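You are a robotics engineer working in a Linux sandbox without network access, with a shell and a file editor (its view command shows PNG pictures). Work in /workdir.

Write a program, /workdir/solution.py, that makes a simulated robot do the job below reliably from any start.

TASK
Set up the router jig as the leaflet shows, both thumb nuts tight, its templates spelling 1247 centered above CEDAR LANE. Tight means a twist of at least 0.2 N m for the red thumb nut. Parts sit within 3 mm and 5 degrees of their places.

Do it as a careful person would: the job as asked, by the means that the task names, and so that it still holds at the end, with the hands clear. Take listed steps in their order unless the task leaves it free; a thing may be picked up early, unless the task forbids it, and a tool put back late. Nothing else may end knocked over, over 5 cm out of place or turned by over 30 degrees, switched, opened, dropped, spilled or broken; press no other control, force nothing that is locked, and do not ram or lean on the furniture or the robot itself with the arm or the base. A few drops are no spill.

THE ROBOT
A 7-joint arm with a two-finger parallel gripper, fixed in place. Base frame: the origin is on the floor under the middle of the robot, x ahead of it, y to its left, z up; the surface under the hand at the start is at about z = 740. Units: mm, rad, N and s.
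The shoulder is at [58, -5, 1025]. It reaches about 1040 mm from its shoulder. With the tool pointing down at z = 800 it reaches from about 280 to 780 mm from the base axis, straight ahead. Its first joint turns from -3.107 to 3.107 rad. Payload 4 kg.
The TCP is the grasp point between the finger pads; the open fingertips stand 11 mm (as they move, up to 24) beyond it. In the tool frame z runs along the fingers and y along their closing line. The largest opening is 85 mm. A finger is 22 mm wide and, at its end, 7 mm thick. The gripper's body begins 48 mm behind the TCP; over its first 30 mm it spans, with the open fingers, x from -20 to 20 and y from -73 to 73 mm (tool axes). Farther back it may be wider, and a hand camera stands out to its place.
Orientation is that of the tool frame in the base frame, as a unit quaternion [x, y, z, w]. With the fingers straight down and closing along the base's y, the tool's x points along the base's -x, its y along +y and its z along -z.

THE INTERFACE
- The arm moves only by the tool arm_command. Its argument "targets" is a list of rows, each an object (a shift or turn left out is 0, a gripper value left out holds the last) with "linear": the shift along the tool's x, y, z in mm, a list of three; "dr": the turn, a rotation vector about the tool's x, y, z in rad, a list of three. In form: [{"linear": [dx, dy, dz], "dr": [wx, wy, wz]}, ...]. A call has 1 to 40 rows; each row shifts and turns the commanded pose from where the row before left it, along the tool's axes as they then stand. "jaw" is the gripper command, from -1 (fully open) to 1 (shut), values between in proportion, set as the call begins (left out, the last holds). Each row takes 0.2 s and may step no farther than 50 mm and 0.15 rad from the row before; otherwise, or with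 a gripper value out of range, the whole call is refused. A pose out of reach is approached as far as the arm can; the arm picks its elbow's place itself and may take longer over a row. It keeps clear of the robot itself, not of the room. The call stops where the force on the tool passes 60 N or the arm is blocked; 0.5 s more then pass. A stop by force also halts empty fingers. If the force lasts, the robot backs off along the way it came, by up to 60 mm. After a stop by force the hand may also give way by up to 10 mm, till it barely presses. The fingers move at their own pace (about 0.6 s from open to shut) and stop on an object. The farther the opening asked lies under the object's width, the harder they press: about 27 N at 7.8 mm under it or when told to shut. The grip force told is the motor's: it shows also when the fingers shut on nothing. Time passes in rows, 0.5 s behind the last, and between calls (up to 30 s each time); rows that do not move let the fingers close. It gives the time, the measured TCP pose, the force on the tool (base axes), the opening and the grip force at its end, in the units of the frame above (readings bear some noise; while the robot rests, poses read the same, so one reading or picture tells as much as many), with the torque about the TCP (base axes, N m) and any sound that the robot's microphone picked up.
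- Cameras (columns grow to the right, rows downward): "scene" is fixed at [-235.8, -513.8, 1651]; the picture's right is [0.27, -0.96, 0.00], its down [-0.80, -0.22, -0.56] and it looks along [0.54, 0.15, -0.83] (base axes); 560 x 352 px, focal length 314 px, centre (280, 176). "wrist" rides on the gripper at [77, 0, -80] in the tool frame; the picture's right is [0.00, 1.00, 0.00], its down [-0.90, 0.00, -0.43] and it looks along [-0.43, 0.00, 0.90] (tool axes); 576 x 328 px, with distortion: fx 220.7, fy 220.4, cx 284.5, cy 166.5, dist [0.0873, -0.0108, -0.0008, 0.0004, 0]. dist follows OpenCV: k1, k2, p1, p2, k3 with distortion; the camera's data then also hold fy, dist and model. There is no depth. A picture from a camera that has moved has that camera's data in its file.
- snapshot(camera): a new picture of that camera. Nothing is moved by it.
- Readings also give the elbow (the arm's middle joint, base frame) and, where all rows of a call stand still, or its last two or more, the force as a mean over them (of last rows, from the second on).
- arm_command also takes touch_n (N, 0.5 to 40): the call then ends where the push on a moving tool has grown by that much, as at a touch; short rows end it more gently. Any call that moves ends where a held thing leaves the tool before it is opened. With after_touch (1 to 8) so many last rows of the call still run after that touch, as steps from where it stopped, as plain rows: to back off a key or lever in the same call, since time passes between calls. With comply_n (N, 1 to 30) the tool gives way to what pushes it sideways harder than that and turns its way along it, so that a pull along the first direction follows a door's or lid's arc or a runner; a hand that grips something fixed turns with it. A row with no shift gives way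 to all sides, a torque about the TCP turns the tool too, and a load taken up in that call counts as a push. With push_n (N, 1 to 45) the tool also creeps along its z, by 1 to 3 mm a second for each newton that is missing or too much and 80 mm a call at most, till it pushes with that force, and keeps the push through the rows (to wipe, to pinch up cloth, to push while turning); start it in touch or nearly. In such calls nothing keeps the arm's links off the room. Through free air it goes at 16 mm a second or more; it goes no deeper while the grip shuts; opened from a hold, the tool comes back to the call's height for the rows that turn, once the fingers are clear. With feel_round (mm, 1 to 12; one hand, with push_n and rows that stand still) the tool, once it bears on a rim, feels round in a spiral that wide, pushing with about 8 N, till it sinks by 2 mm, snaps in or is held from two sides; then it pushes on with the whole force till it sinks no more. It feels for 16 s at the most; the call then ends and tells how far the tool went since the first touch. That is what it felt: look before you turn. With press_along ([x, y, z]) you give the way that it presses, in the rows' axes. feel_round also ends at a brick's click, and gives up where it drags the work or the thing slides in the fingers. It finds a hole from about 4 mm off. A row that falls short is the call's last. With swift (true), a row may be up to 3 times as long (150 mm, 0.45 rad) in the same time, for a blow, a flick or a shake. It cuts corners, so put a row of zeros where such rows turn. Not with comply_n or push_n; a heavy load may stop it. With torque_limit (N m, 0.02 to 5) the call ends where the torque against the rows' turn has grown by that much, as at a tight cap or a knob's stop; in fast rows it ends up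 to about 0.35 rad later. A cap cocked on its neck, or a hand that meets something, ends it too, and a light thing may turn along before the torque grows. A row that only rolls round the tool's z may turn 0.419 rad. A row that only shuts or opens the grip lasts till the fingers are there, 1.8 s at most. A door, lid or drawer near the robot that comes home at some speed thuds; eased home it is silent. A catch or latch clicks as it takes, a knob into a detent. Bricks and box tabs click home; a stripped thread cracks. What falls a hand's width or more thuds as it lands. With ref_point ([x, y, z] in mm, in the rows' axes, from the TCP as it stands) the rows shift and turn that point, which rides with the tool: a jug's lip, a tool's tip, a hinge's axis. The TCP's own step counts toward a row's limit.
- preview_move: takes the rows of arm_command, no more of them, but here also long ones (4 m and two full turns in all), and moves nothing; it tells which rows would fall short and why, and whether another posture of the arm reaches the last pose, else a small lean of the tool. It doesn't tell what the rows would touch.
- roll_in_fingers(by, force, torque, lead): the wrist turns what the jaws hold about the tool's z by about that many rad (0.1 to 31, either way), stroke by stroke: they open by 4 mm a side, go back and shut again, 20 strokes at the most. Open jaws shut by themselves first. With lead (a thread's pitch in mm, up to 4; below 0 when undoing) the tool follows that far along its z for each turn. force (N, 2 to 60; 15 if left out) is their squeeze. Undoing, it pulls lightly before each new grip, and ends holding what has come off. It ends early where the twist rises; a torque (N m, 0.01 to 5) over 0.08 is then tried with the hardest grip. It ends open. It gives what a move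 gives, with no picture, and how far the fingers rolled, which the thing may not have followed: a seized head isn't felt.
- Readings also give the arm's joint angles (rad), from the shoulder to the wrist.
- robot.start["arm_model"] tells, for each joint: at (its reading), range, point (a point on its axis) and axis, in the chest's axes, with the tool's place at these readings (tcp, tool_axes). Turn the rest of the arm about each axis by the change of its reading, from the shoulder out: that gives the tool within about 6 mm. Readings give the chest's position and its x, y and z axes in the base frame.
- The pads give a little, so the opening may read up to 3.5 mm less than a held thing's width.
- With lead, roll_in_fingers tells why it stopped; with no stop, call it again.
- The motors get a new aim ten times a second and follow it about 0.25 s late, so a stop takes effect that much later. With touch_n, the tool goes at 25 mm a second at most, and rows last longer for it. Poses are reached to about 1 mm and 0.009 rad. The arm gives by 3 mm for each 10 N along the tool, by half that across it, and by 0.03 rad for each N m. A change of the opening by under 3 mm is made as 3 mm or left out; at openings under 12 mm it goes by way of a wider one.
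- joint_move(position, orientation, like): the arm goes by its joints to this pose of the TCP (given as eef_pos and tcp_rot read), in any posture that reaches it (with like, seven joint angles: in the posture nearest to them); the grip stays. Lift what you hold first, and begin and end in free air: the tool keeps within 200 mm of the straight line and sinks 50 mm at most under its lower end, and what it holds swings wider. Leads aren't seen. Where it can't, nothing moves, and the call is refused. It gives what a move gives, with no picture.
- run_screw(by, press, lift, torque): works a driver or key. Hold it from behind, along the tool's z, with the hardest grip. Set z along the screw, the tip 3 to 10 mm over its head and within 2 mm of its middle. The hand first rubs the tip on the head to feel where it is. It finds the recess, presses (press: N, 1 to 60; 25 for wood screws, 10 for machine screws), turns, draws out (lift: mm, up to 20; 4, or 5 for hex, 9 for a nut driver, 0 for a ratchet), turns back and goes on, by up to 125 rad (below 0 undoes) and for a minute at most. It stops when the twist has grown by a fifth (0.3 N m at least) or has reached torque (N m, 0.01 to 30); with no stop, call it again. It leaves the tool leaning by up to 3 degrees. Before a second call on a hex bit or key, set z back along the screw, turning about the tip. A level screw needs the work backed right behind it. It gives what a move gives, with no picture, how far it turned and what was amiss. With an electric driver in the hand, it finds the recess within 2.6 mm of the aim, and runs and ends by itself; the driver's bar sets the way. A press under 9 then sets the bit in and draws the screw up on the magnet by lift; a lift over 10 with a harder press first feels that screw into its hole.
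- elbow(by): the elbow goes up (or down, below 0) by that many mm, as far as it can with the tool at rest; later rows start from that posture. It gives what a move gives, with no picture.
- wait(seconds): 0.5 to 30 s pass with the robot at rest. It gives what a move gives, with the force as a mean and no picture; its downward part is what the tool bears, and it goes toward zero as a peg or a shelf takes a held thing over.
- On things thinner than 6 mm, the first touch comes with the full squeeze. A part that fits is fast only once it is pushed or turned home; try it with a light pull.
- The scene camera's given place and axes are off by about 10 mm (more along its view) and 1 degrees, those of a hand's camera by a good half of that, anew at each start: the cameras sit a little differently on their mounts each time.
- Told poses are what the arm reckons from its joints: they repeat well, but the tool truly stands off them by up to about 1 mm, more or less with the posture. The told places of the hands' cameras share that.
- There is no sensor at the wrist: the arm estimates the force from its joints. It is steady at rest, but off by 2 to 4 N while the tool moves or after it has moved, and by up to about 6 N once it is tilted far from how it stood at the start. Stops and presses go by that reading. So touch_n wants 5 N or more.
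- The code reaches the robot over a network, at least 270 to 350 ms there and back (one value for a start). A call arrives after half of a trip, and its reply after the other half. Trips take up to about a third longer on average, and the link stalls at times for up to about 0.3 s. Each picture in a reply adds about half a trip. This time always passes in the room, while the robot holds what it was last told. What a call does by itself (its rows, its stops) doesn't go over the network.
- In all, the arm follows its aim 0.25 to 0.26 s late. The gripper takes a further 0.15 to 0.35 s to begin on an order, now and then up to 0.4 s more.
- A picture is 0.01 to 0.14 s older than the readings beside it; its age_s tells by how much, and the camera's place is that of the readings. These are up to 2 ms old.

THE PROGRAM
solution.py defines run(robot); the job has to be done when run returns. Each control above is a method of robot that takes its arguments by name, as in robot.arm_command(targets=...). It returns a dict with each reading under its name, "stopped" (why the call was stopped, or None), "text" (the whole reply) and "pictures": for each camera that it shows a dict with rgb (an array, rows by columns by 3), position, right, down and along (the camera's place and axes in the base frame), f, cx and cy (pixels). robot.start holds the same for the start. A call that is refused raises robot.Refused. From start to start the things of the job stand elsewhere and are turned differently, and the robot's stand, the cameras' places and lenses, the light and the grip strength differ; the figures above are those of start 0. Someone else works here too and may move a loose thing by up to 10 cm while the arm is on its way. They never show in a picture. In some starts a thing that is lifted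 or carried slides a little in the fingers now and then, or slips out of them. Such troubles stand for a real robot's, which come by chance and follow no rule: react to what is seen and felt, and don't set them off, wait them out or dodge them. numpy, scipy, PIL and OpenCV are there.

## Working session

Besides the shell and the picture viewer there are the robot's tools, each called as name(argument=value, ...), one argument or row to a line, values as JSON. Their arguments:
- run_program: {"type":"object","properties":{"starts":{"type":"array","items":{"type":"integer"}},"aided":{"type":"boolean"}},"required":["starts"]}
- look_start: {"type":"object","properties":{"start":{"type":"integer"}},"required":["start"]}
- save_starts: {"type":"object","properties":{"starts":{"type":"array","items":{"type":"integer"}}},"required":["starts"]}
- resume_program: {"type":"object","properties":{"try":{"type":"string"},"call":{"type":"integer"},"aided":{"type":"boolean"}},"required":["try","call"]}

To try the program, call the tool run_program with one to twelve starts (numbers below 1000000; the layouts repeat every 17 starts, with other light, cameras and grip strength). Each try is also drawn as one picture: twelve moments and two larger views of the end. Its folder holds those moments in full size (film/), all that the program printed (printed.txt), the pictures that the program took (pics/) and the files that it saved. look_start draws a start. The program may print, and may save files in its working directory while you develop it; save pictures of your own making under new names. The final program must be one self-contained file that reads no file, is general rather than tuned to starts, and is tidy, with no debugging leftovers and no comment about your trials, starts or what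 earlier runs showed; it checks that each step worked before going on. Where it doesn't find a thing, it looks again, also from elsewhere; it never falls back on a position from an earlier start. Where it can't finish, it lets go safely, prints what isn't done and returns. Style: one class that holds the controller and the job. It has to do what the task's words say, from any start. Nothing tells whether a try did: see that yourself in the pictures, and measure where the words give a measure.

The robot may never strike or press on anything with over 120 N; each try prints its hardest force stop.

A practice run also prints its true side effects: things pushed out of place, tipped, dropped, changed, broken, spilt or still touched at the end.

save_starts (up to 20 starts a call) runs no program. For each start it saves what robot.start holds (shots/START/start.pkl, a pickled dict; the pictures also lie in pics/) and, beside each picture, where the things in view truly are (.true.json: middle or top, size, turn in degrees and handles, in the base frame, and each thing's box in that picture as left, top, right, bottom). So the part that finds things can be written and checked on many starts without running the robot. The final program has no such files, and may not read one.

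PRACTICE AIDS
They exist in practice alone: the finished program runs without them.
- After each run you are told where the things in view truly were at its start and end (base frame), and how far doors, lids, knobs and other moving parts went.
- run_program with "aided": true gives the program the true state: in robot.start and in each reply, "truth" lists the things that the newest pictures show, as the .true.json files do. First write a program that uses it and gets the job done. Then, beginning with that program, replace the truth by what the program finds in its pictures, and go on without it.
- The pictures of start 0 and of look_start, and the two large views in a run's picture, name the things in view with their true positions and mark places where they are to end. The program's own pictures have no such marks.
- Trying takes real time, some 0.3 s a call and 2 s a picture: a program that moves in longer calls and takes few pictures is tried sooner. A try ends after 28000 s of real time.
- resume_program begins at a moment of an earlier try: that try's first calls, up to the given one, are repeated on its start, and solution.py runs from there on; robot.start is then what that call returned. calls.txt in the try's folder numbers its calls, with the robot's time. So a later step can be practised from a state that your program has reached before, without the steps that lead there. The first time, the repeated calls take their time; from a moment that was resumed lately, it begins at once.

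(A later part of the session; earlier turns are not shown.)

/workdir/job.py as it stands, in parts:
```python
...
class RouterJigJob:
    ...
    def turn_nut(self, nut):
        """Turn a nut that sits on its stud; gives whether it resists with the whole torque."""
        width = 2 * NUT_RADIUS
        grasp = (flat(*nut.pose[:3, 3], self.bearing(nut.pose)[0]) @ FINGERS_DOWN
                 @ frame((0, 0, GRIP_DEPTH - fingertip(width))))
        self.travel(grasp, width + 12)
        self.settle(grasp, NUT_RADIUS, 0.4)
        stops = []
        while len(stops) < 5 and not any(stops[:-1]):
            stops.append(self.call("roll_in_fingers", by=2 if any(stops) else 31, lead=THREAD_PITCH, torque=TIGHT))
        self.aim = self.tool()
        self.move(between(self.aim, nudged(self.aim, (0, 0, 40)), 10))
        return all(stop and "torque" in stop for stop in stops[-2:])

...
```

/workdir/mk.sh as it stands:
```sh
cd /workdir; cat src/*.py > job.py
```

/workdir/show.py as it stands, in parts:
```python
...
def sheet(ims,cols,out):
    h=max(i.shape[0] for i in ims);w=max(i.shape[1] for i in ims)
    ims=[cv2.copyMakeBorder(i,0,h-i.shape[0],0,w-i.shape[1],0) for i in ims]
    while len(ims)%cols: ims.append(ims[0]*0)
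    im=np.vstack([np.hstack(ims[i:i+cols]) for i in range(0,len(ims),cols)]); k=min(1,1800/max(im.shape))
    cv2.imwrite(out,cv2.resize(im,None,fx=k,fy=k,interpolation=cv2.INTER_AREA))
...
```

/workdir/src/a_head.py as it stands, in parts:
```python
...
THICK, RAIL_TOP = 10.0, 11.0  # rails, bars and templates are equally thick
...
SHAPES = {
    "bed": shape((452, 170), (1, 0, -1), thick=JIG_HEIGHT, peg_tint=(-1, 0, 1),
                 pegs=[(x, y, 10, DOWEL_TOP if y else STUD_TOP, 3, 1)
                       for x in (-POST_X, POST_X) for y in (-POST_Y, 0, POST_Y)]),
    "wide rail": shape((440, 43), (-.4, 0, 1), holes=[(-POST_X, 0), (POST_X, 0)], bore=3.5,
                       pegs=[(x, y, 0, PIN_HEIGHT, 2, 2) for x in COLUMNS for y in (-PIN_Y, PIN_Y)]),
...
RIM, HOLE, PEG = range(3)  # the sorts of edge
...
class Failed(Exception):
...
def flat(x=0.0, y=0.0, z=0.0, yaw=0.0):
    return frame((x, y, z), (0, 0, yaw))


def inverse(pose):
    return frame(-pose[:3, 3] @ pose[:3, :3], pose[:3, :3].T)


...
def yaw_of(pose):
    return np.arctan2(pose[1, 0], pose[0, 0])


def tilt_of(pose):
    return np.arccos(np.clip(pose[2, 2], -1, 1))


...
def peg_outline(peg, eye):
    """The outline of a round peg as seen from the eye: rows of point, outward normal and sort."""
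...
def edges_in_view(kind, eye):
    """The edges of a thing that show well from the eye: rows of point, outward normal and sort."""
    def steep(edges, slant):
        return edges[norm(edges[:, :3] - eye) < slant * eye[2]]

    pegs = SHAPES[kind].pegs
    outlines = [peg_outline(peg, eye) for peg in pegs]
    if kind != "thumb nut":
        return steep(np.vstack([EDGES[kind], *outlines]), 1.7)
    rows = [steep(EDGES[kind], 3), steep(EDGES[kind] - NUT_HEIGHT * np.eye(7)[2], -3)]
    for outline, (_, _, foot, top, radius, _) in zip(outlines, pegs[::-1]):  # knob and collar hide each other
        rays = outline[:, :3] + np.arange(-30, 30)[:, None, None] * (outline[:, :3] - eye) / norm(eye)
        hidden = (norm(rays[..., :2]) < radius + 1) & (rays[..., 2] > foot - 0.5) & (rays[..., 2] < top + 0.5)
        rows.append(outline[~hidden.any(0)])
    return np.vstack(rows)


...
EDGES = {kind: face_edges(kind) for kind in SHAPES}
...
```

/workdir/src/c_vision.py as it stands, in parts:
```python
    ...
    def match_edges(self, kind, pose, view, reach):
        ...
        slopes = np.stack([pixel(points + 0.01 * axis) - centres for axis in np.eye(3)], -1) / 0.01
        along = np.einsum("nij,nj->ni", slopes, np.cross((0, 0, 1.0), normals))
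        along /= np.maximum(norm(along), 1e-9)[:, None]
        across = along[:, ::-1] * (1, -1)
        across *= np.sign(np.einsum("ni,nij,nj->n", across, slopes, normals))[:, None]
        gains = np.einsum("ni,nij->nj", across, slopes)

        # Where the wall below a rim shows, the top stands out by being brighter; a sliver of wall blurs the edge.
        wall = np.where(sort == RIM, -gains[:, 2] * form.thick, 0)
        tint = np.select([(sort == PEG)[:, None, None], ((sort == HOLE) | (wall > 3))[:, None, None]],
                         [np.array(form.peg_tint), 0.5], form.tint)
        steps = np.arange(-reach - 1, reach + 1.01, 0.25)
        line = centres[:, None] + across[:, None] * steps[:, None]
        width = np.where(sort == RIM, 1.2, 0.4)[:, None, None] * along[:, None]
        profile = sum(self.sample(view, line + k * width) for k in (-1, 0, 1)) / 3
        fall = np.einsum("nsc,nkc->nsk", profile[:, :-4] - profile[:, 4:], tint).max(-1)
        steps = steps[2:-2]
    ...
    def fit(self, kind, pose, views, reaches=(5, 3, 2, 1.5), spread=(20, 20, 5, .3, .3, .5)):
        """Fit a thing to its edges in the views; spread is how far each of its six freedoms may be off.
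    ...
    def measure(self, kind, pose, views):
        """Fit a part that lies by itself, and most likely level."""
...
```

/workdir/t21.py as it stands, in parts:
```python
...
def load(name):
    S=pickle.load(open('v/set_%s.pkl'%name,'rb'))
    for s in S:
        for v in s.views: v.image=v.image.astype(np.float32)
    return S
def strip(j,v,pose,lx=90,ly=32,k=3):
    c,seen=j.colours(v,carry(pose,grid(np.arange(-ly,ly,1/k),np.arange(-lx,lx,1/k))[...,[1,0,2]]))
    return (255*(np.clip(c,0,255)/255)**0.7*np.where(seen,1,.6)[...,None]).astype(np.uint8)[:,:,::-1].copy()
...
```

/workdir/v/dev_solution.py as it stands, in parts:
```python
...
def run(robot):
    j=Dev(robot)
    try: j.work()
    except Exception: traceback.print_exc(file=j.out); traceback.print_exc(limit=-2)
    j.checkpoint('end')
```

```bash
cd /workdir && cat harness.py solution.py sm.sh lv.sh lg.sh mkset.py t21.py t22.py show.py; ls runs | tail -30
```

```text
"""dev only: logging / recording / checkpoints round the job"""
import pickle,time,os,traceback,copy,gzip
import numpy as np
import job
from job import *
np.set_printoptions(precision=2,suppress=True,linewidth=200)
def ps(p): return '(%.2f %.2f %.2f y%.2f t%.2f)'%(*p[:3,3],np.degrees(yaw_of(p)),np.degrees(tilt_of(p)))
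class Rec:
    def __init__(s,robot,log,record=True):
        s.robot=robot; s.start=robot.start; s.Refused=robot.Refused; s.n=0; s.log=log; s.f=open('rec.pkl','wb') if record else None
        if s.f: pickle.dump(('start',{},robot.start),s.f)
    def __getattr__(s,name):
        def f(**k):
            r=getattr(s.robot,name)(**k); s.n+=1
            if s.f: pickle.dump((name,k,r),s.f); s.f.flush()
            o={a:b for a,b in k.items() if a not in('targets','like','orientation','position')}
            if name=='snapshot': s.log('  #%d snap'%s.n)
            else:
                s.log('  #%d %.0fs %s%s %s -> %s F%s T%s w%.1f q3 %.2f q7 %.2f %s'%(s.n,r['time_s'],name,'[%d]'%len(k['targets']) if 'targets' in k else '',{a:(round(b,2) if isinstance(b,float) else b) for a,b in o.items()} or '',r['eef_pos'],r['contact_force'],r['torque'],r['width'],r['joint angles'][2],r['joint angles'][6],
                  ''))
                if name not in('arm_command','joint_move') or r['stopped'] or 'push_n' in k or 'sound' in r['text']: s.log('     TEXT',' | '.join(l for l in r['text'].split('\n') if l.split(':')[0] not in KNOWN).replace('; the commanded pose now lies on the row\'s line, as far along as the tool got','').replace('the force on the tool changed by as much as was asked','TOUCH'))
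            return r
        return f
KNOWN={"joints allow a turn about the tool's z of",'text','time_s','eef_pos','tcp_rot','contact_force','torque','width','finger_force','joint angles','elbow','chest position','chest axes','pictures','truth'}
class Replay:
    class Refused(Exception): pass
    class End(BaseException): pass
    def __init__(s,run):
        s.f=open(run+'/rec.pkl','rb'); s.start=pickle.load(s.f)[2]
    def __getattr__(s,name):
        def f(**k):
            try: n,kk,r=pickle.load(s.f)
            except EOFError: raise Replay.End('eof')
            if n!=name: raise Replay.End('diverged %s %s'%(n,name))
            return r
        return f
def records(run):
    f=open(run+'/rec.pkl','rb'); out=[]
    while True:
        try: out.append(pickle.load(f))
        except EOFError: return out
def short(x):
    if isinstance(x,np.ndarray) and x.shape==(4,4): return ps(x)
    if isinstance(x,Record):
        d=vars(x)
        if 'image' in d: return 'view'
        return '<'+' '.join('%s'%short(d[k]) if k in('kind','sign','pose') else '%s=%s'%(k,short(d[k])) for k in ('kind','sign','pose','score','shares','swell','hold','opening','depth','cost','target') if d.get(k) is not None)+'>'
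    if isinstance(x,(list,tuple)): return '['+', '.join(short(y) for y in x)+']'
    if isinstance(x,(float,np.floating)): return '%.2f'%x
    return str(x)
class Dev(RouterJigJob):
    depth=0; quiet=0
    def __init__(s,robot,record=True,out='log.txt'):
        s.out=open(out,'w'); s.t0=time.time(); super().__init__(Rec(robot,s.log,record))
    def log(s,*a): print(' '*s.depth+' '.join(map(str,a)),file=s.out,flush=True)
    def checkpoint(s,tag):
        if getattr(s,'nock',0): return
        d={k:v for k,v in vars(s).items() if k not in('robot','out','t0','state','marks','depth','lastm','troubles')}
        pickle.dump(d,open('ck_%d.pkl'%s.robot.n,'wb')); s.log('CHECKPOINT',s.robot.n,tag,'real %.0fs'%(time.time()-s.t0),'cpu %.0fs'%time.process_time())
    @classmethod
    def resume(cls,robot,run,n):
        s=cls.__new__(cls); s.out=open('log.txt','w'); s.t0=time.time(); vars(s).update(pickle.load(open('/workdir/runs/%s/ck_%d.pkl'%(run,n),'rb')))
        s.robot=Rec(robot,s.log); s.troubles=(Failed,robot.Refused); s.robot.n=n; s.state=robot.start; return s
def trace(name,args=True,quiet=False,ck=False,extra=None):
    if not hasattr(RouterJigJob,name): return
    def f(s,*a,**k):
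        if ck: s.checkpoint(name+' '+short(a[:2]))
        show=not s.quiet
        if show and name!='fit': s.log('>',name,short(a) if args else '')
        s.depth+=1; s.quiet+=quiet
        try: r=getattr(RouterJigJob,name)(s,*a,**k)
        except Failed as e:
            s.log('FAILED in',name,':',e); raise
        finally: s.depth-=1; s.quiet-=quiet
        if name=='measure': s.lastm=r
        if show and (r is not None or extra): s.log('<',name,a[0] if name=='fit' else '',short(r) if r is not None else '',extra(s) if extra else '')
        return r
    setattr(Dev,name,f)
mnt=lambda s:'mount %s %s table %.2f'%(s.mount_error[:3,3],np.degrees(turn_of(s.mount_error)),s.table)
for n in ('survey','install','check_all','insert','turn_nut','recover'): trace(n,ck=True)
for n in ('find_jig','approach','find','look_around','plan','pick','release','lower','feel_round','fit','find_bed','set_aside','line_up','turn_over','stand_clear'): trace(n)
trace('check_grip',extra=lambda s:'grip '+rpy(FINGERS_DOWN@s.held.grip)+' in jig '+rpy(inverse(s.jig)@s.tool()@s.held.grip))
trace('measure',args=False,quiet=True)
trace('locate',extra=lambda s:' '.join(rpy(inverse(s.jig)@s.lastm.pose).split()))
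trace('settle',extra=lambda s:ps(s.tool()))
trace('note',args=False,quiet=True,extra=lambda s:' '.join('%s(%.0f,%.0f,%.0f,t%.0f)'%(p.sign or p.kind[:2],*(inverse(s.jig)@p.pose)[:3,3],np.degrees(tilt_of(p.pose))) for p in s.loose)); trace('calibrate',args=False,quiet=True,extra=mnt); trace('refine_mount',args=False,quiet=True,extra=mnt)
def offline(run,n):
    """job object at checkpoint n with all views of the run (by call number)"""
    R=records('/workdir/runs/'+run); j=RouterJigJob.__new__(RouterJigJob); vars(j).update(pickle.load(open('/workdir/runs/%s/ck_%d.pkl'%(run,n),'rb')))
    j.__dict__.setdefault('balance',np.ones(3,np.float32))
    first=int(open('/workdir/runs/%s/log.txt'%run).read().split('#')[1].split()[0])-1
    V={}; st=R[0][2]
    for i,(name,k,r) in enumerate(R):
        if name=='snapshot':
            if 'wrist' in r['pictures']: V[i+first]=j.view_of(r['pictures']['wrist'],st['width'])
        else: st=r
    j.state=st
    return j,V
def rpy(p):
    a=Rotation.from_matrix(p[:3,:3]).as_euler('ZYX',degrees=True); return '(%.2f %.2f %.2f yaw %.2f pitch %.2f roll %.2f)'%(*p[:3,3],*a)

def replay(run):
    """rerun the code on the recorded replies, writing checkpoints into the run's folder"""
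    os.chdir('/workdir/runs/'+run); j=Dev(Replay('.'),record=False,out='/tmp/replay.txt')
    try: j.work()
    except (Replay.End,Exception) as e: print('ended',repr(e))
    os.chdir('/workdir')
import sys; sys.path.insert(0,'/workdir')
from harness import *
def run(robot):
    j=Dev(robot)
    try: j.work()
    except Exception: traceback.print_exc(file=j.out); traceback.print_exc(limit=-2)
    j.checkpoint('end')
#!/bin/sh
# sm.sh NNN : one-line summary + failures of each run in the batch
cd /workdir/runs
for d in $1_start*; do n=${d#*start}
echo "== $d L$((n%17)) $(grep CHECKPOINT $d/log.txt | tail -1 | cut -d' ' -f2,5,7) sim $(tail -1 $d/calls.txt | cut -d' ' -f2) feel $(grep -c '> feel_round' $d/log.txt) aside $(grep -c '> set_aside' $d/log.txt) around $(grep -c '> look_around' $d/log.txt): $(tail -1 $d/printed.txt | cut -c1-150)"
awk '/CHECKPOINT.*install/{cur=$4" "$5; ck=$2} /^ *#[0-9]/{c=$1} /FAILED/{sub(/^ */,""); sub(/FAILED in [a-z_]* : /,""); k=c; if(k!=last) print "    ck" ck, cur, c, $0; last=k}' $d/log.txt | head -${2:-8}
done
#!/bin/sh
# lv.sh RUN FROM TO [width]: log between two call numbers, terse
awk -v a=$2 -v b=$3 '/^ *#[0-9]+ /{c=substr($1,2)+0} c>=a && c<=b' /workdir/runs/$1/log.txt | sed -E "s/^ *//; s/shares=/s/; s/ target=.*//; s/ q3 .*//; s/ T\[[^]]*\]//; s/arm_command/ac/; s/; the commanded pose is now the measured one//; s/'//g" | grep -v -E "^(< note|> note|> measure|< measure|> locate|#[0-9]+ snap|> settle|< settle|> find|> plan|> pick|> approach|> line_up|> check_grip|> insert|> install|CHECKPOINT|> lower|> release|> turn_nut|FAILED in (update|locate|approach|line_up|check_grip))" | cut -c1-${4:-150}
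#!/bin/sh
# lg.sh RUN [regex]: terse log
grep -E "${2:-CHECKPOINT.*(set_on|install|screw|end)|FAILED|TEXT|< check_grip|< measure|NUT|Error|< plan|> feel}" /workdir/runs/$1/log.txt | sed 's/^ *//; s/shares=/s/; s/ swell=\[[^]]*\]//; s/ target=.*//' | cut -c1-${3:-170}
"""collect (kind, tag, views, start pose, result) of every measure/fit at top level by replaying logs: uses log lines for poses"""
from harness import *
import re,glob,sys
def parse(s):
    x,y,z,yw,t=map(float,re.search(r'\(([-\d.]+) ([-\d.]+) ([-\d.]+) y([-\d.]+) t([-\d.]+)\)',s).groups()); return flat(x,y,z,np.radians(yw)),t
out=[]
for run in sys.argv[2:]:
    cks=sorted(int(f.split('ck_')[1][:-4]) for f in glob.glob('runs/%s/ck_*.pkl'%run)); j,V=offline(run,cks[1])
    slim=RouterJigJob.__new__(RouterJigJob); vars(slim).update({k:v for k,v in vars(j).items() if k!='state'})
    snaps=[]; cur=None; ctx=None
    for l in open('runs/%s/log.txt'%run):
        l=l.strip()
        if l.startswith('#') and 'snap' in l: snaps.append(int(l[1:].split()[0]))
        if l.startswith('> locate'): cur=l; ctx='locate'
        if l.startswith('> approach'): cur=l; ctx='approach'
        if l.startswith('> check_grip'): ctx='grip'
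        kind=next((k for k in SHAPES if cur and '<'+k in cur),None)
        if l.startswith('< measure') and ctx=='locate' or l.startswith('< fit') and ctx in('approach','grip'):
            ks=snaps[-2:] if ctx=='locate' else snaps[-1:]
            if kind in sys.argv[1].split(','):
                vs=[copy.copy(V[k]) for k in ks]
                for v in vs: v.image=v.image.astype(np.float16)
                out.append(Record(run=run,ks=ks,kind=kind,ctx=ctx,j=slim,views=vs,start=parse(cur)[0],res=parse(l)[0],tilt=parse(l)[1],score=float(re.search(r'score=([\d.]+)',l).group(1))))
            ctx=None
pickle.dump(out,open('v/set_%s.pkl'%sys.argv[1].split(',')[0].replace(' ','_'),'wb')); print(len(out))
from harness import *
import show,sys
def load(name):
    S=pickle.load(open('v/set_%s.pkl'%name,'rb'))
    for s in S:
        for v in s.views: v.image=v.image.astype(np.float32)
    return S
def strip(j,v,pose,lx=90,ly=32,k=3):
    c,seen=j.colours(v,carry(pose,grid(np.arange(-ly,ly,1/k),np.arange(-lx,lx,1/k))[...,[1,0,2]]))
    return (255*(np.clip(c,0,255)/255)**0.7*np.where(seen,1,.6)[...,None]).astype(np.uint8)[:,:,::-1].copy()
if __name__=='__main__':
    S=load('clamp_bar'); ims=[]; seen={}
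    for i,s in enumerate(S):
        if s.ctx=='locate' and s.res[2,3]<780 and seen.setdefault(s.run,0)<2:
            seen[s.run]+=1
            im=strip(s.j,s.views[0],s.res); cv2.putText(im,'%s %d'%(s.run[9:],i),(3,18),0,.6,(0,255,255),2); cv2.putText(im,'%.2f t%.0f'%(s.score,s.tilt),(3,530),0,.6,(0,255,255),2); ims.append(im)
    show.sheet(ims,9,'v/a.png')
from t21 import *
S=load('thumb_nut'); ims=[]; seen={}
for i,s in enumerate(S):
    if s.ctx=='locate' and seen.setdefault(s.run,0)<4:
        seen[s.run]+=1
        for v in s.views[:2]:
            px=s.j.project(v,s.res[:3,3]-(0,0,5)); im=cv2.getRectSubPix(v.image,(56,56),tuple(map(float,px)))
            im=cv2.resize((255*(np.clip(im,0,255)/255)**.7).astype(np.uint8)[:,:,::-1],None,fx=3.2,fy=3.2,interpolation=cv2.INTER_CUBIC)
            cv2.putText(im,'%s %d t%.0f'%(s.run[9:],i,s.tilt),(3,14),0,.5,(0,255,255),1); ims.append(im)
show.sheet(ims,8,'v/a.png')
import pickle,cv2,numpy as np,sys
def sheet(ims,cols,out):
    h=max(i.shape[0] for i in ims);w=max(i.shape[1] for i in ims)
    ims=[cv2.copyMakeBorder(i,0,h-i.shape[0],0,w-i.shape[1],0) for i in ims]
    while len(ims)%cols: ims.append(ims[0]*0)
    im=np.vstack([np.hstack(ims[i:i+cols]) for i in range(0,len(ims),cols)]); k=min(1,1800/max(im.shape))
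    cv2.imwrite(out,cv2.resize(im,None,fx=k,fy=k,interpolation=cv2.INTER_AREA))
if __name__=='__main__':
    S=pickle.load(open(sys.argv[1]+'/shots.pkl','rb')); sc=float(sys.argv[2]); cols=int(sys.argv[3])
    ims=[]
    for i in map(int,sys.argv[4:]):
        im=cv2.resize(S[i]['rgb'][:,:,::-1],None,fx=sc,fy=sc,interpolation=cv2.INTER_CUBIC); cv2.putText(im,str(i)+' '+str(S[i].get('tag','')),(5,22),0,0.7,(0,255,255),2); ims.append(im)
    sheet(ims,cols,'v/a.png')
def row(ims,out='v/a.png',h=800):
    ims=[np.ascontiguousarray(np.rot90(i)) if i.shape[1]>i.shape[0] else i for i in ims]
    sheet([np.hstack([cv2.resize(i,(int(i.shape[1]*h/i.shape[0]),h),interpolation=cv2.INTER_AREA) for i in ims])],1,out)
def crops(items,cols,size=(120,120),zoom=4,out='v/a.png'):
    """items: (run, call, centre px or None)"""
    from harness import records
    ims=[]; C={}
    for run,n,px in items:
        if run not in C: C[run]=(records('/workdir/runs/'+run),int(open('/workdir/runs/%s/log.txt'%run).read().split('#')[1].split()[0])-1)
        R,first=C[run]; im=np.ascontiguousarray(np.array(R[n-first][2]['pictures']['wrist']['rgb'])[:,:,::-1])
        if px is not None: im=cv2.getRectSubPix(im,size,tuple(map(float,px)))
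        im=cv2.resize(im,None,fx=zoom,fy=zoom,interpolation=cv2.INTER_CUBIC); cv2.putText(im,'%s %d'%(run[9:],n),(5,22),0,0.7,(0,255,255),2); ims.append(im)
    sheet(ims,cols,out)
def overlay(j,v,kind,pose,zoom=3,pad=25):
    import job
    from job import carry,inverse
    eye=inverse(inverse(j.eye(v))@pose)[:3,3]; E=job.edges_in_view(kind,eye); P=carry(pose,E[:,:3]); px=j.project(v,P)[j.in_sight(v,P)]
    lo=np.maximum(px.min(0)-pad,0).astype(int); hi=(px.max(0)+pad).astype(int)
    im=np.clip(v.image[lo[1]:hi[1],lo[0]:hi[0],::-1],0,255); im=(255*(im/255)**0.6).astype(np.uint8)
    im=cv2.resize(im,None,fx=zoom,fy=zoom,interpolation=cv2.INTER_CUBIC)
    for p in (px-lo+0.5)*zoom-0.5: cv2.circle(im,(int(p[0]*16),int(p[1]*16)),12,(0,255,0),-1,cv2.LINE_AA,4)
    return im
017_start6
018_start6
019_start17
019_start20
019_start21
019_start22
019_start24
019_start25
019_start26
019_start27
019_start28
019_start29
019_start30
019_start31
020_start100
020_start102
020_start105
020_start111
020_start115
021_start0
022_start102
022_start103
022_start104
022_start105
022_start106
022_start108
022_start112
022_start117
022_start118
022_start128
```

View /workdir/start0/pics/000_scene.png

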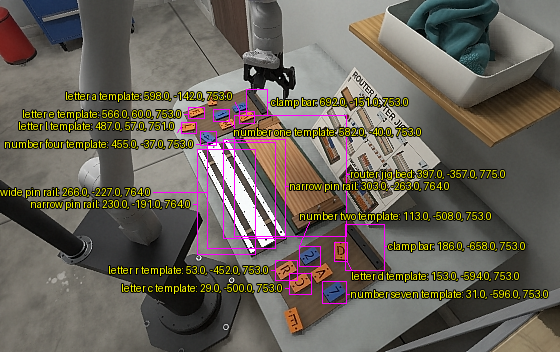

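```bash
cd /workdir && for r in 022_start102 022_start104 022_start106 022_start105 022_start112; do echo == $r; grep -A1 -E "roll_in_fingers|< turn_nut" runs/$r/log.txt | grep -v '^--' | grep -E "roll_in|TEXT|turn_nut" | sed -E 's/^ *//; s/ q3 .*//; s/\{.*(by.: [0-9]+).*\}/\1/; s/roll_in_fingers/roll/' | cut -c1-230 | head -14; done
```

```text
== 022_start102
#264 673s roll by': 31 -> [541.7, -213.1, 834.1] F[-0.3, 1.2, 0.3] T[-0.38, 0.02, 0.02] w36.4
TEXT mean force: [-0.36, 1.09, 0.34] | fingers rolled: 16.057 | strokes: 6
#265 733s roll by': 31 -> [541.6, -212.4, 833.0] F[-0.3, 1.2, 0.3] T[-0.35, 0.07, 0.01] w36.4
TEXT mean force: [-0.44, 1.2, 0.26] | fingers rolled: 12.566 | strokes: 5
#266 805s roll by': 31 -> [541.1, -212.2, 831.9] F[-0.8, 0.8, 1.2] T[-0.14, -0.16, -0.16] w36.4
TEXT mean force: [-0.86, 0.99, 1.19] | fingers rolled: 9.634 | strokes: 7 | stopped: the twist at the wrist rose to the torque asked for
#267 814s roll by': 2 -> [540.1, -212.5, 832.0] F[-1.7, 0.8, 0.6] T[-0.16, -0.24, 0.03] w36.9
TEXT mean force: [-1.68, 0.83, 0.72] | fingers rolled: 2.007 | strokes: 2
< turn_nut  False 
#373 1041s roll by': 31 -> [540.4, -212.6, 830.7] F[-1.2, 2.4, 0.6] T[-0.34, 0.0, 0.03] w38.4
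TEXT mean force: [-1.32, 2.4, 0.6] | fingers rolled: 0.838 | strokes: 2 | stopped: the twist at the wrist rose to the torque asked for
#374 1050s roll by': 2 -> [541.2, -212.0, 830.8] F[-1.9, 0.5, 0.6] T[-0.1, -0.28, 0.04] w36.9
TEXT mean force: [-1.84, 0.47, 0.73] | fingers rolled: 2.007 | strokes: 2
< turn_nut  False 
== 022_start104
#231 497s roll by': 31 -> [541.4, -281.9, 833.0] F[1.8, -0.1, 0.4] T[0.01, 0.45, -0.17] w38.8
TEXT mean force: [1.83, -0.06, 0.32] | fingers rolled: 15.882 | strokes: 6
#232 569s roll by': 31 -> [541.4, -282.3, 831.3] F[1.4, -0.4, 0.3] T[0.17, 0.0, -0.13] w39.2
TEXT mean force: [1.22, -0.37, 0.25] | fingers rolled: 15.708 | strokes: 6
#233 621s roll by': 31 -> [541.1, -282.3, 830.2] F[1.6, 0.3, -0.1] T[-0.05, 0.11, -0.18] w36.4
TEXT mean force: [1.49, 0.34, -0.07] | fingers rolled: 7.208 | strokes: 5 | stopped: the twist at the wrist rose to the torque asked for
#234 632s roll by': 2 -> [541.0, -282.3, 830.3] F[1.3, 0.4, 0.0] T[-0.13, 0.05, 0.05] w36.4
TEXT mean force: [1.36, 0.32, 0.11] | fingers rolled: 0.017 | strokes: 2 | stopped: the twist at the wrist rose to the torque asked for
< turn_nut  True 
#270 763s roll by': 31 -> [252.4, -572.9, 834.9] F[1.8, -1.1, -0.7] T[0.19, 0.09, -0.25] w38.4
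TEXT mean force: [1.8, -1.21, -0.69] | fingers rolled: 15.708 | strokes: 6
#271 836s roll by': 31 -> [252.3, -571.5, 833.4] F[2.9, -0.6, -0.7] T[0.1, 0.2, 0.0] w37.2
TEXT mean force: [2.73, -0.71, -0.72] | fingers rolled: 15.882 | strokes: 6
#272 886s roll by': 31 -> [252.1, -572.3, 832.2] F[1.4, -0.8, 0.3] T[0.19, 0.1, -0.26] w36.0
== 022_start106
#228 557s roll by': 31 -> [482.1, 281.9, 834.6] F[1.5, 0.3, 0.9] T[-0.08, 0.14, -0.02] w38.9
TEXT mean force: [1.53, 0.25, 0.93] | fingers rolled: 16.057 | strokes: 6
#229 629s roll by': 31 -> [481.9, 282.3, 834.3] F[1.4, -1.3, -0.6] T[0.07, 0.09, -0.12] w38.9
TEXT mean force: [1.36, -1.29, -0.62] | fingers rolled: 15.708 | strokes: 6
#230 680s roll by': 31 -> [482.3, 282.1, 834.5] F[0.0, -2.7, -0.9] T[0.36, -0.12, -0.04] w39.1
TEXT mean force: [-0.08, -2.73, -0.89] | fingers rolled: 7.191 | strokes: 5 | stopped: the twist at the wrist rose to the torque asked for
#231 711s roll by': 2 -> [482.5, 282.4, 834.4] F[2.2, -1.0, -0.5] T[0.11, 0.35, 0.0] w36.4
TEXT mean force: [2.22, -1.01, -0.47] | fingers rolled: 1.553 | strokes: 4 | stopped: the twist at the wrist rose to the torque asked for
< turn_nut  True 
#263 832s roll by': 31 -> [482.4, -126.6, 834.8] F[0.3, -1.5, -1.4] T[0.21, -0.05, -0.1] w37.9
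TEXT mean force: [0.32, -1.54, -1.41] | fingers rolled: 16.232 | strokes: 6
#264 904s roll by': 31 -> [482.6, -127.0, 834.3] F[-0.2, -0.9, 0.3] T[0.07, 0.0, 0.02] w37.2
TEXT mean force: [-0.24, -0.87, 0.35] | fingers rolled: 15.708 | strokes: 6
#265 945s roll by': 31 -> [482.1, -126.6, 834.0] F[4.2, -2.8, -1.4] T[0.25, 0.42, -0.1] w36.4
== 022_start105
#326 678s roll by': 31 -> [541.7, -212.4, 833.8] F[0.2, -2.2, 3.3] T[0.43, 0.01, -0.12] w37.1
TEXT mean force: [0.13, -2.24, 3.27] | fingers rolled: 16.057 | strokes: 6
#327 738s roll by': 31 -> [541.5, -211.9, 831.6] F[-0.2, -1.1, 1.8] T[0.16, -0.05, -0.09] w37.1
TEXT mean force: [-0.28, -1.06, 1.8] | fingers rolled: 12.566 | strokes: 5
#328 792s roll by': 31 -> [541.7, -212.2, 829.2] F[0.1, -2.3, 0.9] T[0.35, 0.07, -0.04] w37.1
TEXT mean force: [0.17, -2.28, 0.98] | fingers rolled: 8.727 | strokes: 5 | stopped: it turns too hard, or the strokes slip, at about 0.28 N m
#329 816s roll by': 2 -> [541.6, -212.2, 829.0] F[-0.3, -1.9, 2.5] T[0.26, -0.08, 0.05] w39.1
TEXT mean force: [-0.39, -2.0, 2.51] | fingers rolled: 2.007 | strokes: 2
< turn_nut  False 
#338 887s roll by': 31 -> [541.4, -212.4, 830.2] F[1.6, -1.5, 3.7] T[0.29, 0.28, 0.0] w38.9
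TEXT mean force: [1.5, -1.35, 3.8] | fingers rolled: 7.976 | strokes: 5 | stopped: the twist at the wrist rose to the torque asked for
#339 896s roll by': 2 -> [541.5, -212.0, 830.5] F[0.2, -0.5, 0.9] T[0.1, 0.04, -0.08] w38.0
TEXT mean force: [0.14, -0.69, 0.93] | fingers rolled: 2.007 | strokes: 2
< turn_nut  False 
== 022_start112
#311 642s roll by': 31 -> [577.2, -247.8, 833.6] F[0.8, -1.1, 0.5] T[0.12, 0.04, 0.01] w38.4
TEXT mean force: [0.77, -1.2, 0.61] | fingers rolled: 15.882 | strokes: 6
#312 715s roll by': 31 -> [577.4, -247.5, 831.5] F[0.3, -0.5, 0.0] T[0.11, 0.01, -0.02] w36.4
TEXT mean force: [0.35, -0.5, -0.07] | fingers rolled: 15.708 | strokes: 6
#313 756s roll by': 31 -> [577.4, -247.2, 830.3] F[1.5, -1.7, 0.6] T[0.19, 0.21, -0.05] w36.7
TEXT mean force: [1.61, -1.74, 0.42] | fingers rolled: 5.585 | strokes: 4 | stopped: it turns too hard, or the strokes slip, at about 0.33 N m
#314 775s roll by': 2 -> [577.8, -247.1, 829.8] F[0.3, -1.5, 0.0] T[0.22, -0.01, 0.1] w37.2
TEXT mean force: [0.67, -1.58, 0.2] | fingers rolled: 0.209 | strokes: 2 | stopped: the twist at the wrist rose to the torque asked for
< turn_nut  False 
#323 861s roll by': 31 -> [577.2, -247.6, 830.1] F[1.3, -0.6, 0.3] T[0.15, 0.25, 0.07] w36.7
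TEXT mean force: [1.45, -0.7, 0.25] | fingers rolled: 5.55 | strokes: 8
#324 911s roll by': 31 -> [577.8, -246.5, 830.2] F[0.5, -2.0, 0.3] T[0.29, 0.07, 0.08] w39.6
TEXT mean force: [0.55, -1.78, 0.3] | fingers rolled: 4.922 | strokes: 7 | stopped: the twist at the wrist rose to the torque asked for
#325 944s roll by': 2 -> [577.3, -247.1, 830.3] F[0.4, -0.3, -0.3] T[0.1, 0.1, 0.07] w36.7
```

```bash
cd /workdir && ls runs/022_start104 | grep -v ck_ ; tail -5 runs/022_start104/printed.txt; ls runs/022_start104/film; grep -l -i "thread\|twist" runs/022_start104/*.txt runs/022_start104/*.json 2>/dev/null; tail -3 runs/022_start104/calls.txt
```

```text
calls.txt
film
film.png
log.txt
pics
printed.txt
rec.pkl
solution.py
The jig is set up: 1247 above CEDAR LANE, both nuts tight.
00_0s.png
01_39s.png
02_89s.png
03_134s.png
04_197s.png
05_274s.png
06_383s.png
07_654s.png
08_988s.png
09_1156s.png
10_1356s.png
11_1552s.png
runs/022_start104/log.txt
650 1549.6 s arm_command
651 1549.9 s snapshot
652 1552.1 s arm_command
```

```bash
cd /workdir && cat > t23.py <<'EOF'
from t21 import *
S=load('clamp_bar'); 
import collections
print(collections.Counter((s.ctx,s.res[2,3]>780) for s in S))
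ims=[]; seen={}
L=[(i,s) for i,s in enumerate(S) if s.ctx=='locate' and s.res[2,3]>780]
for i,s in L:
    if seen.setdefault(s.run,0)<2:
        seen[s.run]+=1
        im=strip(s.j,s.views[0],s.res); cv2.putText(im,'%s %d'%(s.run[9:],i),(3,18),0,.6,(0,255,255),2); cv2.putText(im,'%.2f t%.0f'%(s.score,s.tilt),(3,530),0,.6,(0,255,255),2); ims.append(im)
show.sheet(ims[:18],9,'v/a.png')
EOF
python t23.py
```

```text
Counter({('grip', np.True_): 164, ('locate', np.False_): 44, ('approach', np.False_): 42, ('locate', np.True_): 18})
```

View /workdir/v/a.png

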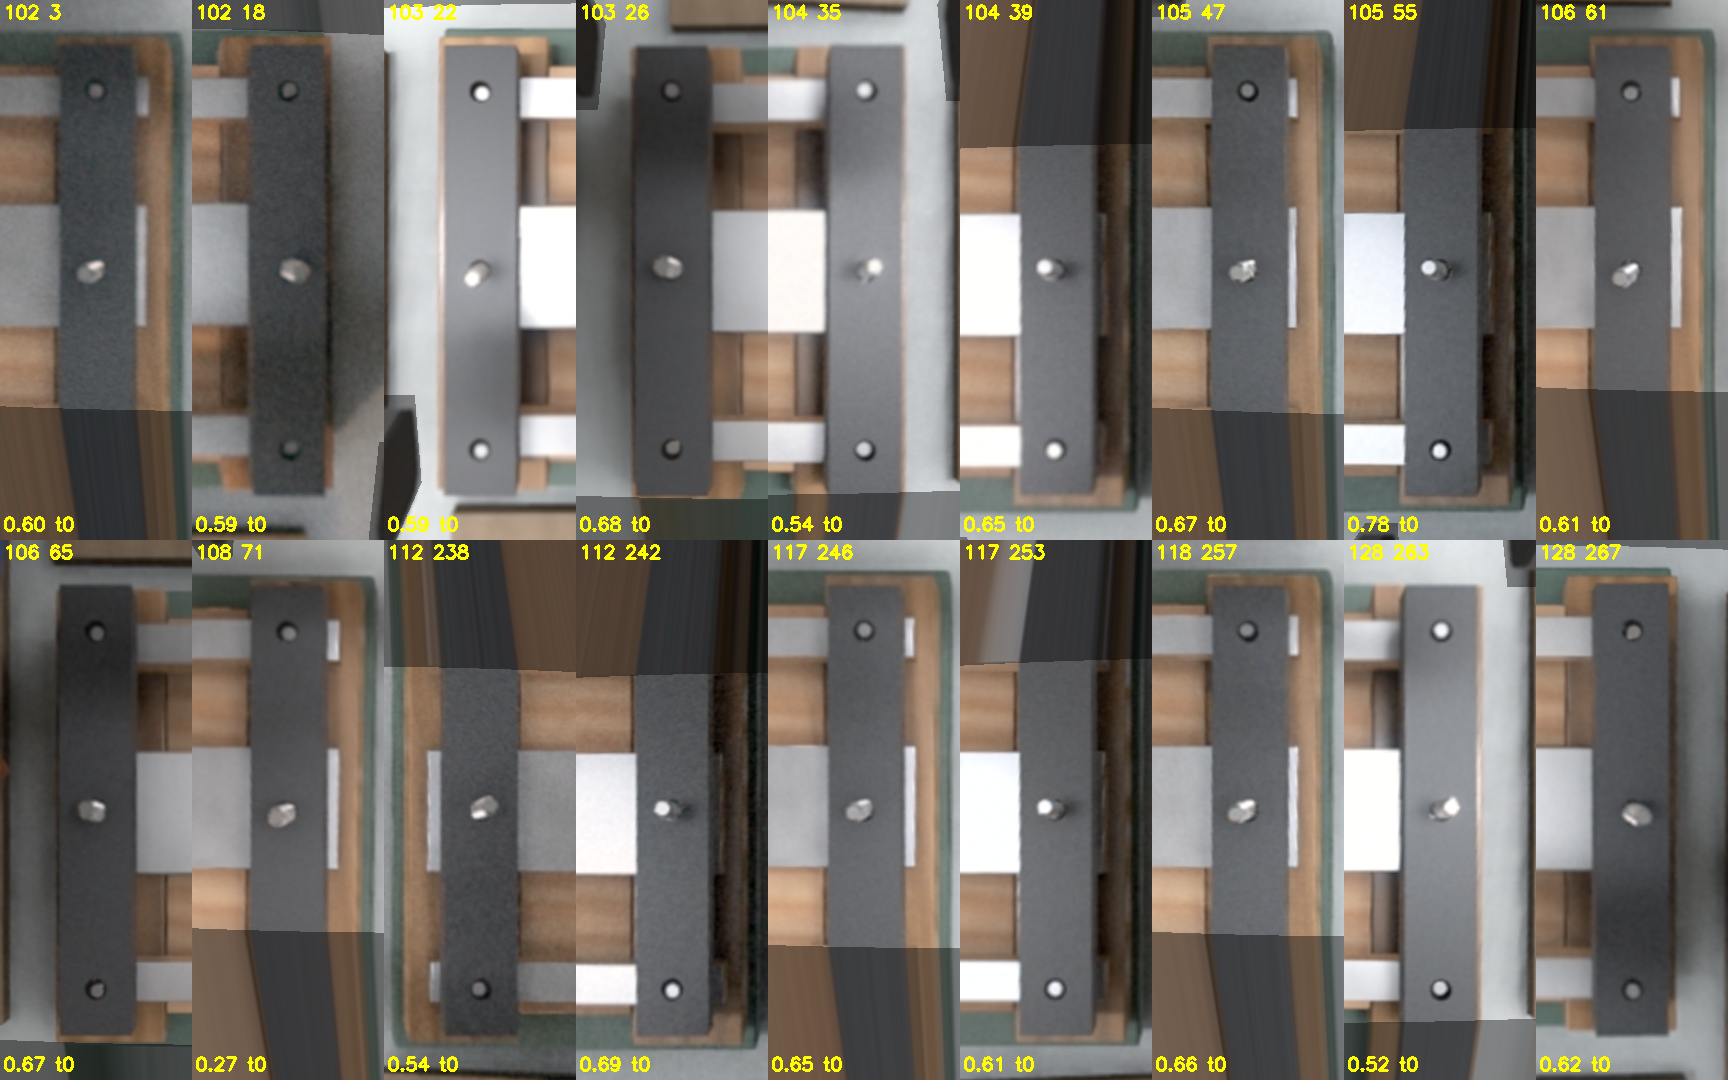

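```bash
cd /workdir && python - <<'EOF'
import re
p='src/a_head.py'; s=open(p).read()
s=s.replace('''    pegs = SHAPES[kind].pegs
    outlines = [peg_outline(peg, eye) for peg in pegs]
    if kind != "thumb nut":
        return steep(np.vstack([EDGES[kind], *outlines]), 1.7)
''','''    pegs = SHAPES[kind].pegs
    outlines = [peg_outline(peg, eye) for peg in pegs]
    if kind != "thumb nut":
        edges = steep(np.vstack([EDGES[kind], *outlines]), 1.7)
        if kind == "clamp bar":  # its walls look like its top, so the foot of a wall in view stands in for the rim
            edges[(edges[:, 6] == RIM) & (np.sum((eye - edges[:, :3]) * edges[:, 3:6], 1) > 0), 2] = -THICK
        return edges
''')
open(p,'w').write(s)
p='src/c_vision.py'; s=open(p).read()
s=s.replace('''wall = np.where(sort == RIM, -gains[:, 2] * form.thick, 0)''','''wall = np.where((sort == RIM) & (points[:, 2] == 0), -gains[:, 2] * form.thick, 0)''')
open(p,'w').write(s)
EOF
sh mk.sh
cat > t24.py <<'EOF'
from t21 import *
import multiprocessing as mp
S=load('clamp_bar')
def ev(a):
    i,tint=a; s=S[i]; SHAPES['clamp bar'].tint=np.array(tint,float); j=s.j
    rng=np.random.default_rng(i)
    def go(p):
        if s.ctx=='locate': return j.measure('clamp bar',p,s.views)
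        if s.ctx=='approach': return j.fit('clamp bar',p,s.views,(6,4,3,2,1.5),(5,5,.03,.0003,.0003,.1))
        return j.fit('clamp bar',p,s.views,(8,5,3,2,1.5),(3,.5,2,.0003,.05,.005))
    f=go(s.res@flat(*rng.normal(0,(1.5,1,0) if s.ctx!='grip' else (1,.2,0))))
    a=rng.uniform(0,6.28); g=go(s.res@flat(40*np.cos(a),45*np.sign(np.sin(a)),0,rng.normal(0,.3)))
    d=inverse(s.res)@f.pose
    return f.score,f.shares[HOLE],f.match,g.score,g.shares[HOLE],g.match,*d[:3,3],np.degrees(yaw_of(d)),np.degrees(tilt_of(d))
idx=[i for i,s in enumerate(S) if s.tilt<3 and (s.ctx!='grip' or i%3==0)]
grp=np.array([S[i].ctx+('J' if S[i].res[2,3]>780 else '') for i in idx])
T={'chroma+dark':[(-1.2,0,1.2),(-.4,-.4,-.4)],'all':[(-1.2,0,1.2),(-.4,-.4,-.4),(.3,.3,.3)],'all2':[(-1.5,0,1.5),(-.25,-.25,-.25),(.15,.15,.15)],'old':[(-1,0,.3),(-1.2,0,1.2)]}
if __name__=='__main__':
  for name,t in T.items():
    with mp.Pool(8) as P: R=np.array(P.map(ev,[(i,t) for i in idx]))
    print(name)
    for g in sorted(set(grp)):
        r=R[grp==g]; print('  %-9s n%d score %s hole %s | false %s hole %s | d mean %s sd %s'%(g,len(r),np.percentile(r[:,0],(0,10,50)),np.percentile(r[:,1],(0,10,50)),np.percentile(r[:,3],(50,90,100)),np.percentile(r[:,4],(90,100)),r[:,6:].mean(0),r[:,6:].std(0)))
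EOF
nproc; time python t24.py
```

```text
2
chroma+dark
  approach  n34 score [0.61 0.8  0.95] hole [0.65 0.83 0.96] | false [0.22 0.36 0.42] hole [0.49 0.62] | d mean [ 0.03  0.   -0.    0.    0.  ] sd [0.03 0.01 0.01 0.01 0.  ]
  gripJ     n61 score [0.47 0.56 0.74] hole [0.6  0.69 1.  ] | false [0.22 0.39 0.63] hole [0.5  0.69] | d mean [ 0.02 -0.01  0.08 -0.    0.52] sd [0.18 0.02 0.38 0.02 0.81]
  locate    n34 score [0.59 0.76 0.92] hole [0.75 0.85 0.92] | false [0.17 0.32 0.36] hole [0.48 0.53] | d mean [0.   0.02 0.13 0.   0.48] sd [0.02 0.04 0.12 0.02 1.91]
  locateJ   n18 score [0.31 0.4  0.66] hole [0.35 0.43 0.64] | false [0.26 0.36 0.38] hole [0.52 0.56] | d mean [-0.16 -0.03  0.51 -0.17  4.43] sd [0.53 0.53 0.75 0.29 8.81]
all
  approach  n34 score [0.82 0.88 0.98] hole [0.65 0.83 0.96] | false [0.32 0.49 0.62] hole [0.56 0.62] | d mean [ 0.02 -0.   -0.   -0.01  0.  ] sd [0.04 0.02 0.01 0.02 0.  ]
  gripJ     n61 score [0.56 0.74 0.9 ] hole [0.52 0.69 1.  ] | false [0.33 0.52 0.67] hole [0.5  0.62] | d mean [-0.05 -0.01 -0.1  -0.01  0.51] sd [0.19 0.06 1.19 0.06 0.89]
  locate    n34 score [0.53 0.62 0.82] hole [0.75 0.84 0.92] | false [0.3  0.45 0.5 ] hole [0.46 0.53] | d mean [0.01 0.02 0.2  0.   0.47] sd [0.03 0.03 0.15 0.03 1.88]
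  locateJ   n18 score [0.48 0.52 0.71] hole [0.35 0.39 0.54] | false [0.39 0.46 0.47] hole [0.55 0.56] | d mean [-0.14 -0.22  1.83 -0.01  4.05] sd [0.93 0.75 1.84 0.26 9.12]
all2
  approach  n34 score [0.8  0.86 0.96] hole [0.69 0.83 0.96] | false [0.2  0.36 0.56] hole [0.56 0.69] | d mean [ 0.02  0.01 -0.   -0.    0.  ] sd [0.04 0.02 0.01 0.02 0.  ]
  gripJ     n61 score [0.59 0.69 0.87] hole [0.56 0.72 1.  ] | false [0.24 0.4  0.6 ] hole [0.56 0.75] | d mean [-0.02 -0.   -0.04  0.02  0.6 ] sd [0.16 0.02 0.47 0.04 1.5 ]
  locate    n34 score [0.65 0.73 0.88] hole [0.75 0.84 0.91] | false [0.16 0.38 0.42] hole [0.47 0.53] | d mean [ 0.01  0.01  0.19 -0.    0.  ] sd [0.03 0.04 0.1  0.02 0.  ]
  locateJ   n18 score [0.53 0.58 0.77] hole [0.4  0.42 0.6 ] | false [0.3  0.41 0.42] hole [0.5  0.52] | d mean [-0.04 -0.06  0.68 -0.05  3.79] sd [0.28 0.59 0.77 0.17 8.11]
old
  approach  n34 score [0.61 0.79 0.95] hole [0.67 0.83 0.96] | false [0.13 0.3  0.42] hole [0.56 0.69] | d mean [ 0.02  0.   -0.   -0.    0.  ] sd [0.03 0.01 0.01 0.01 0.  ]
  gripJ     n61 score [0.51 0.56 0.75] hole [0.55 0.72 1.  ] | false [0.17 0.35 0.64] hole [0.56 0.75] | d mean [-0.   -0.01 -0.03 -0.    0.53] sd [0.19 0.04 0.98 0.05 0.75]
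  locate    n34 score [0.59 0.75 0.92] hole [0.75 0.84 0.93] | false [0.12 0.25 0.31] hole [0.48 0.53] | d mean [0.01 0.02 0.17 0.01 0.45] sd [0.03 0.04 0.14 0.02 1.8 ]
  locateJ   n18 score [0.43 0.54 0.64] hole [0.36 0.44 0.61] | false [0.21 0.29 0.39] hole [0.53 0.59] | d mean [-0.01 -0.11  0.58 -0.05  3.07] sd [0.25 0.52 0.75 0.16 6.51]
real	0m14.910s
user	0m26.852s
sys	0m1.263s
```

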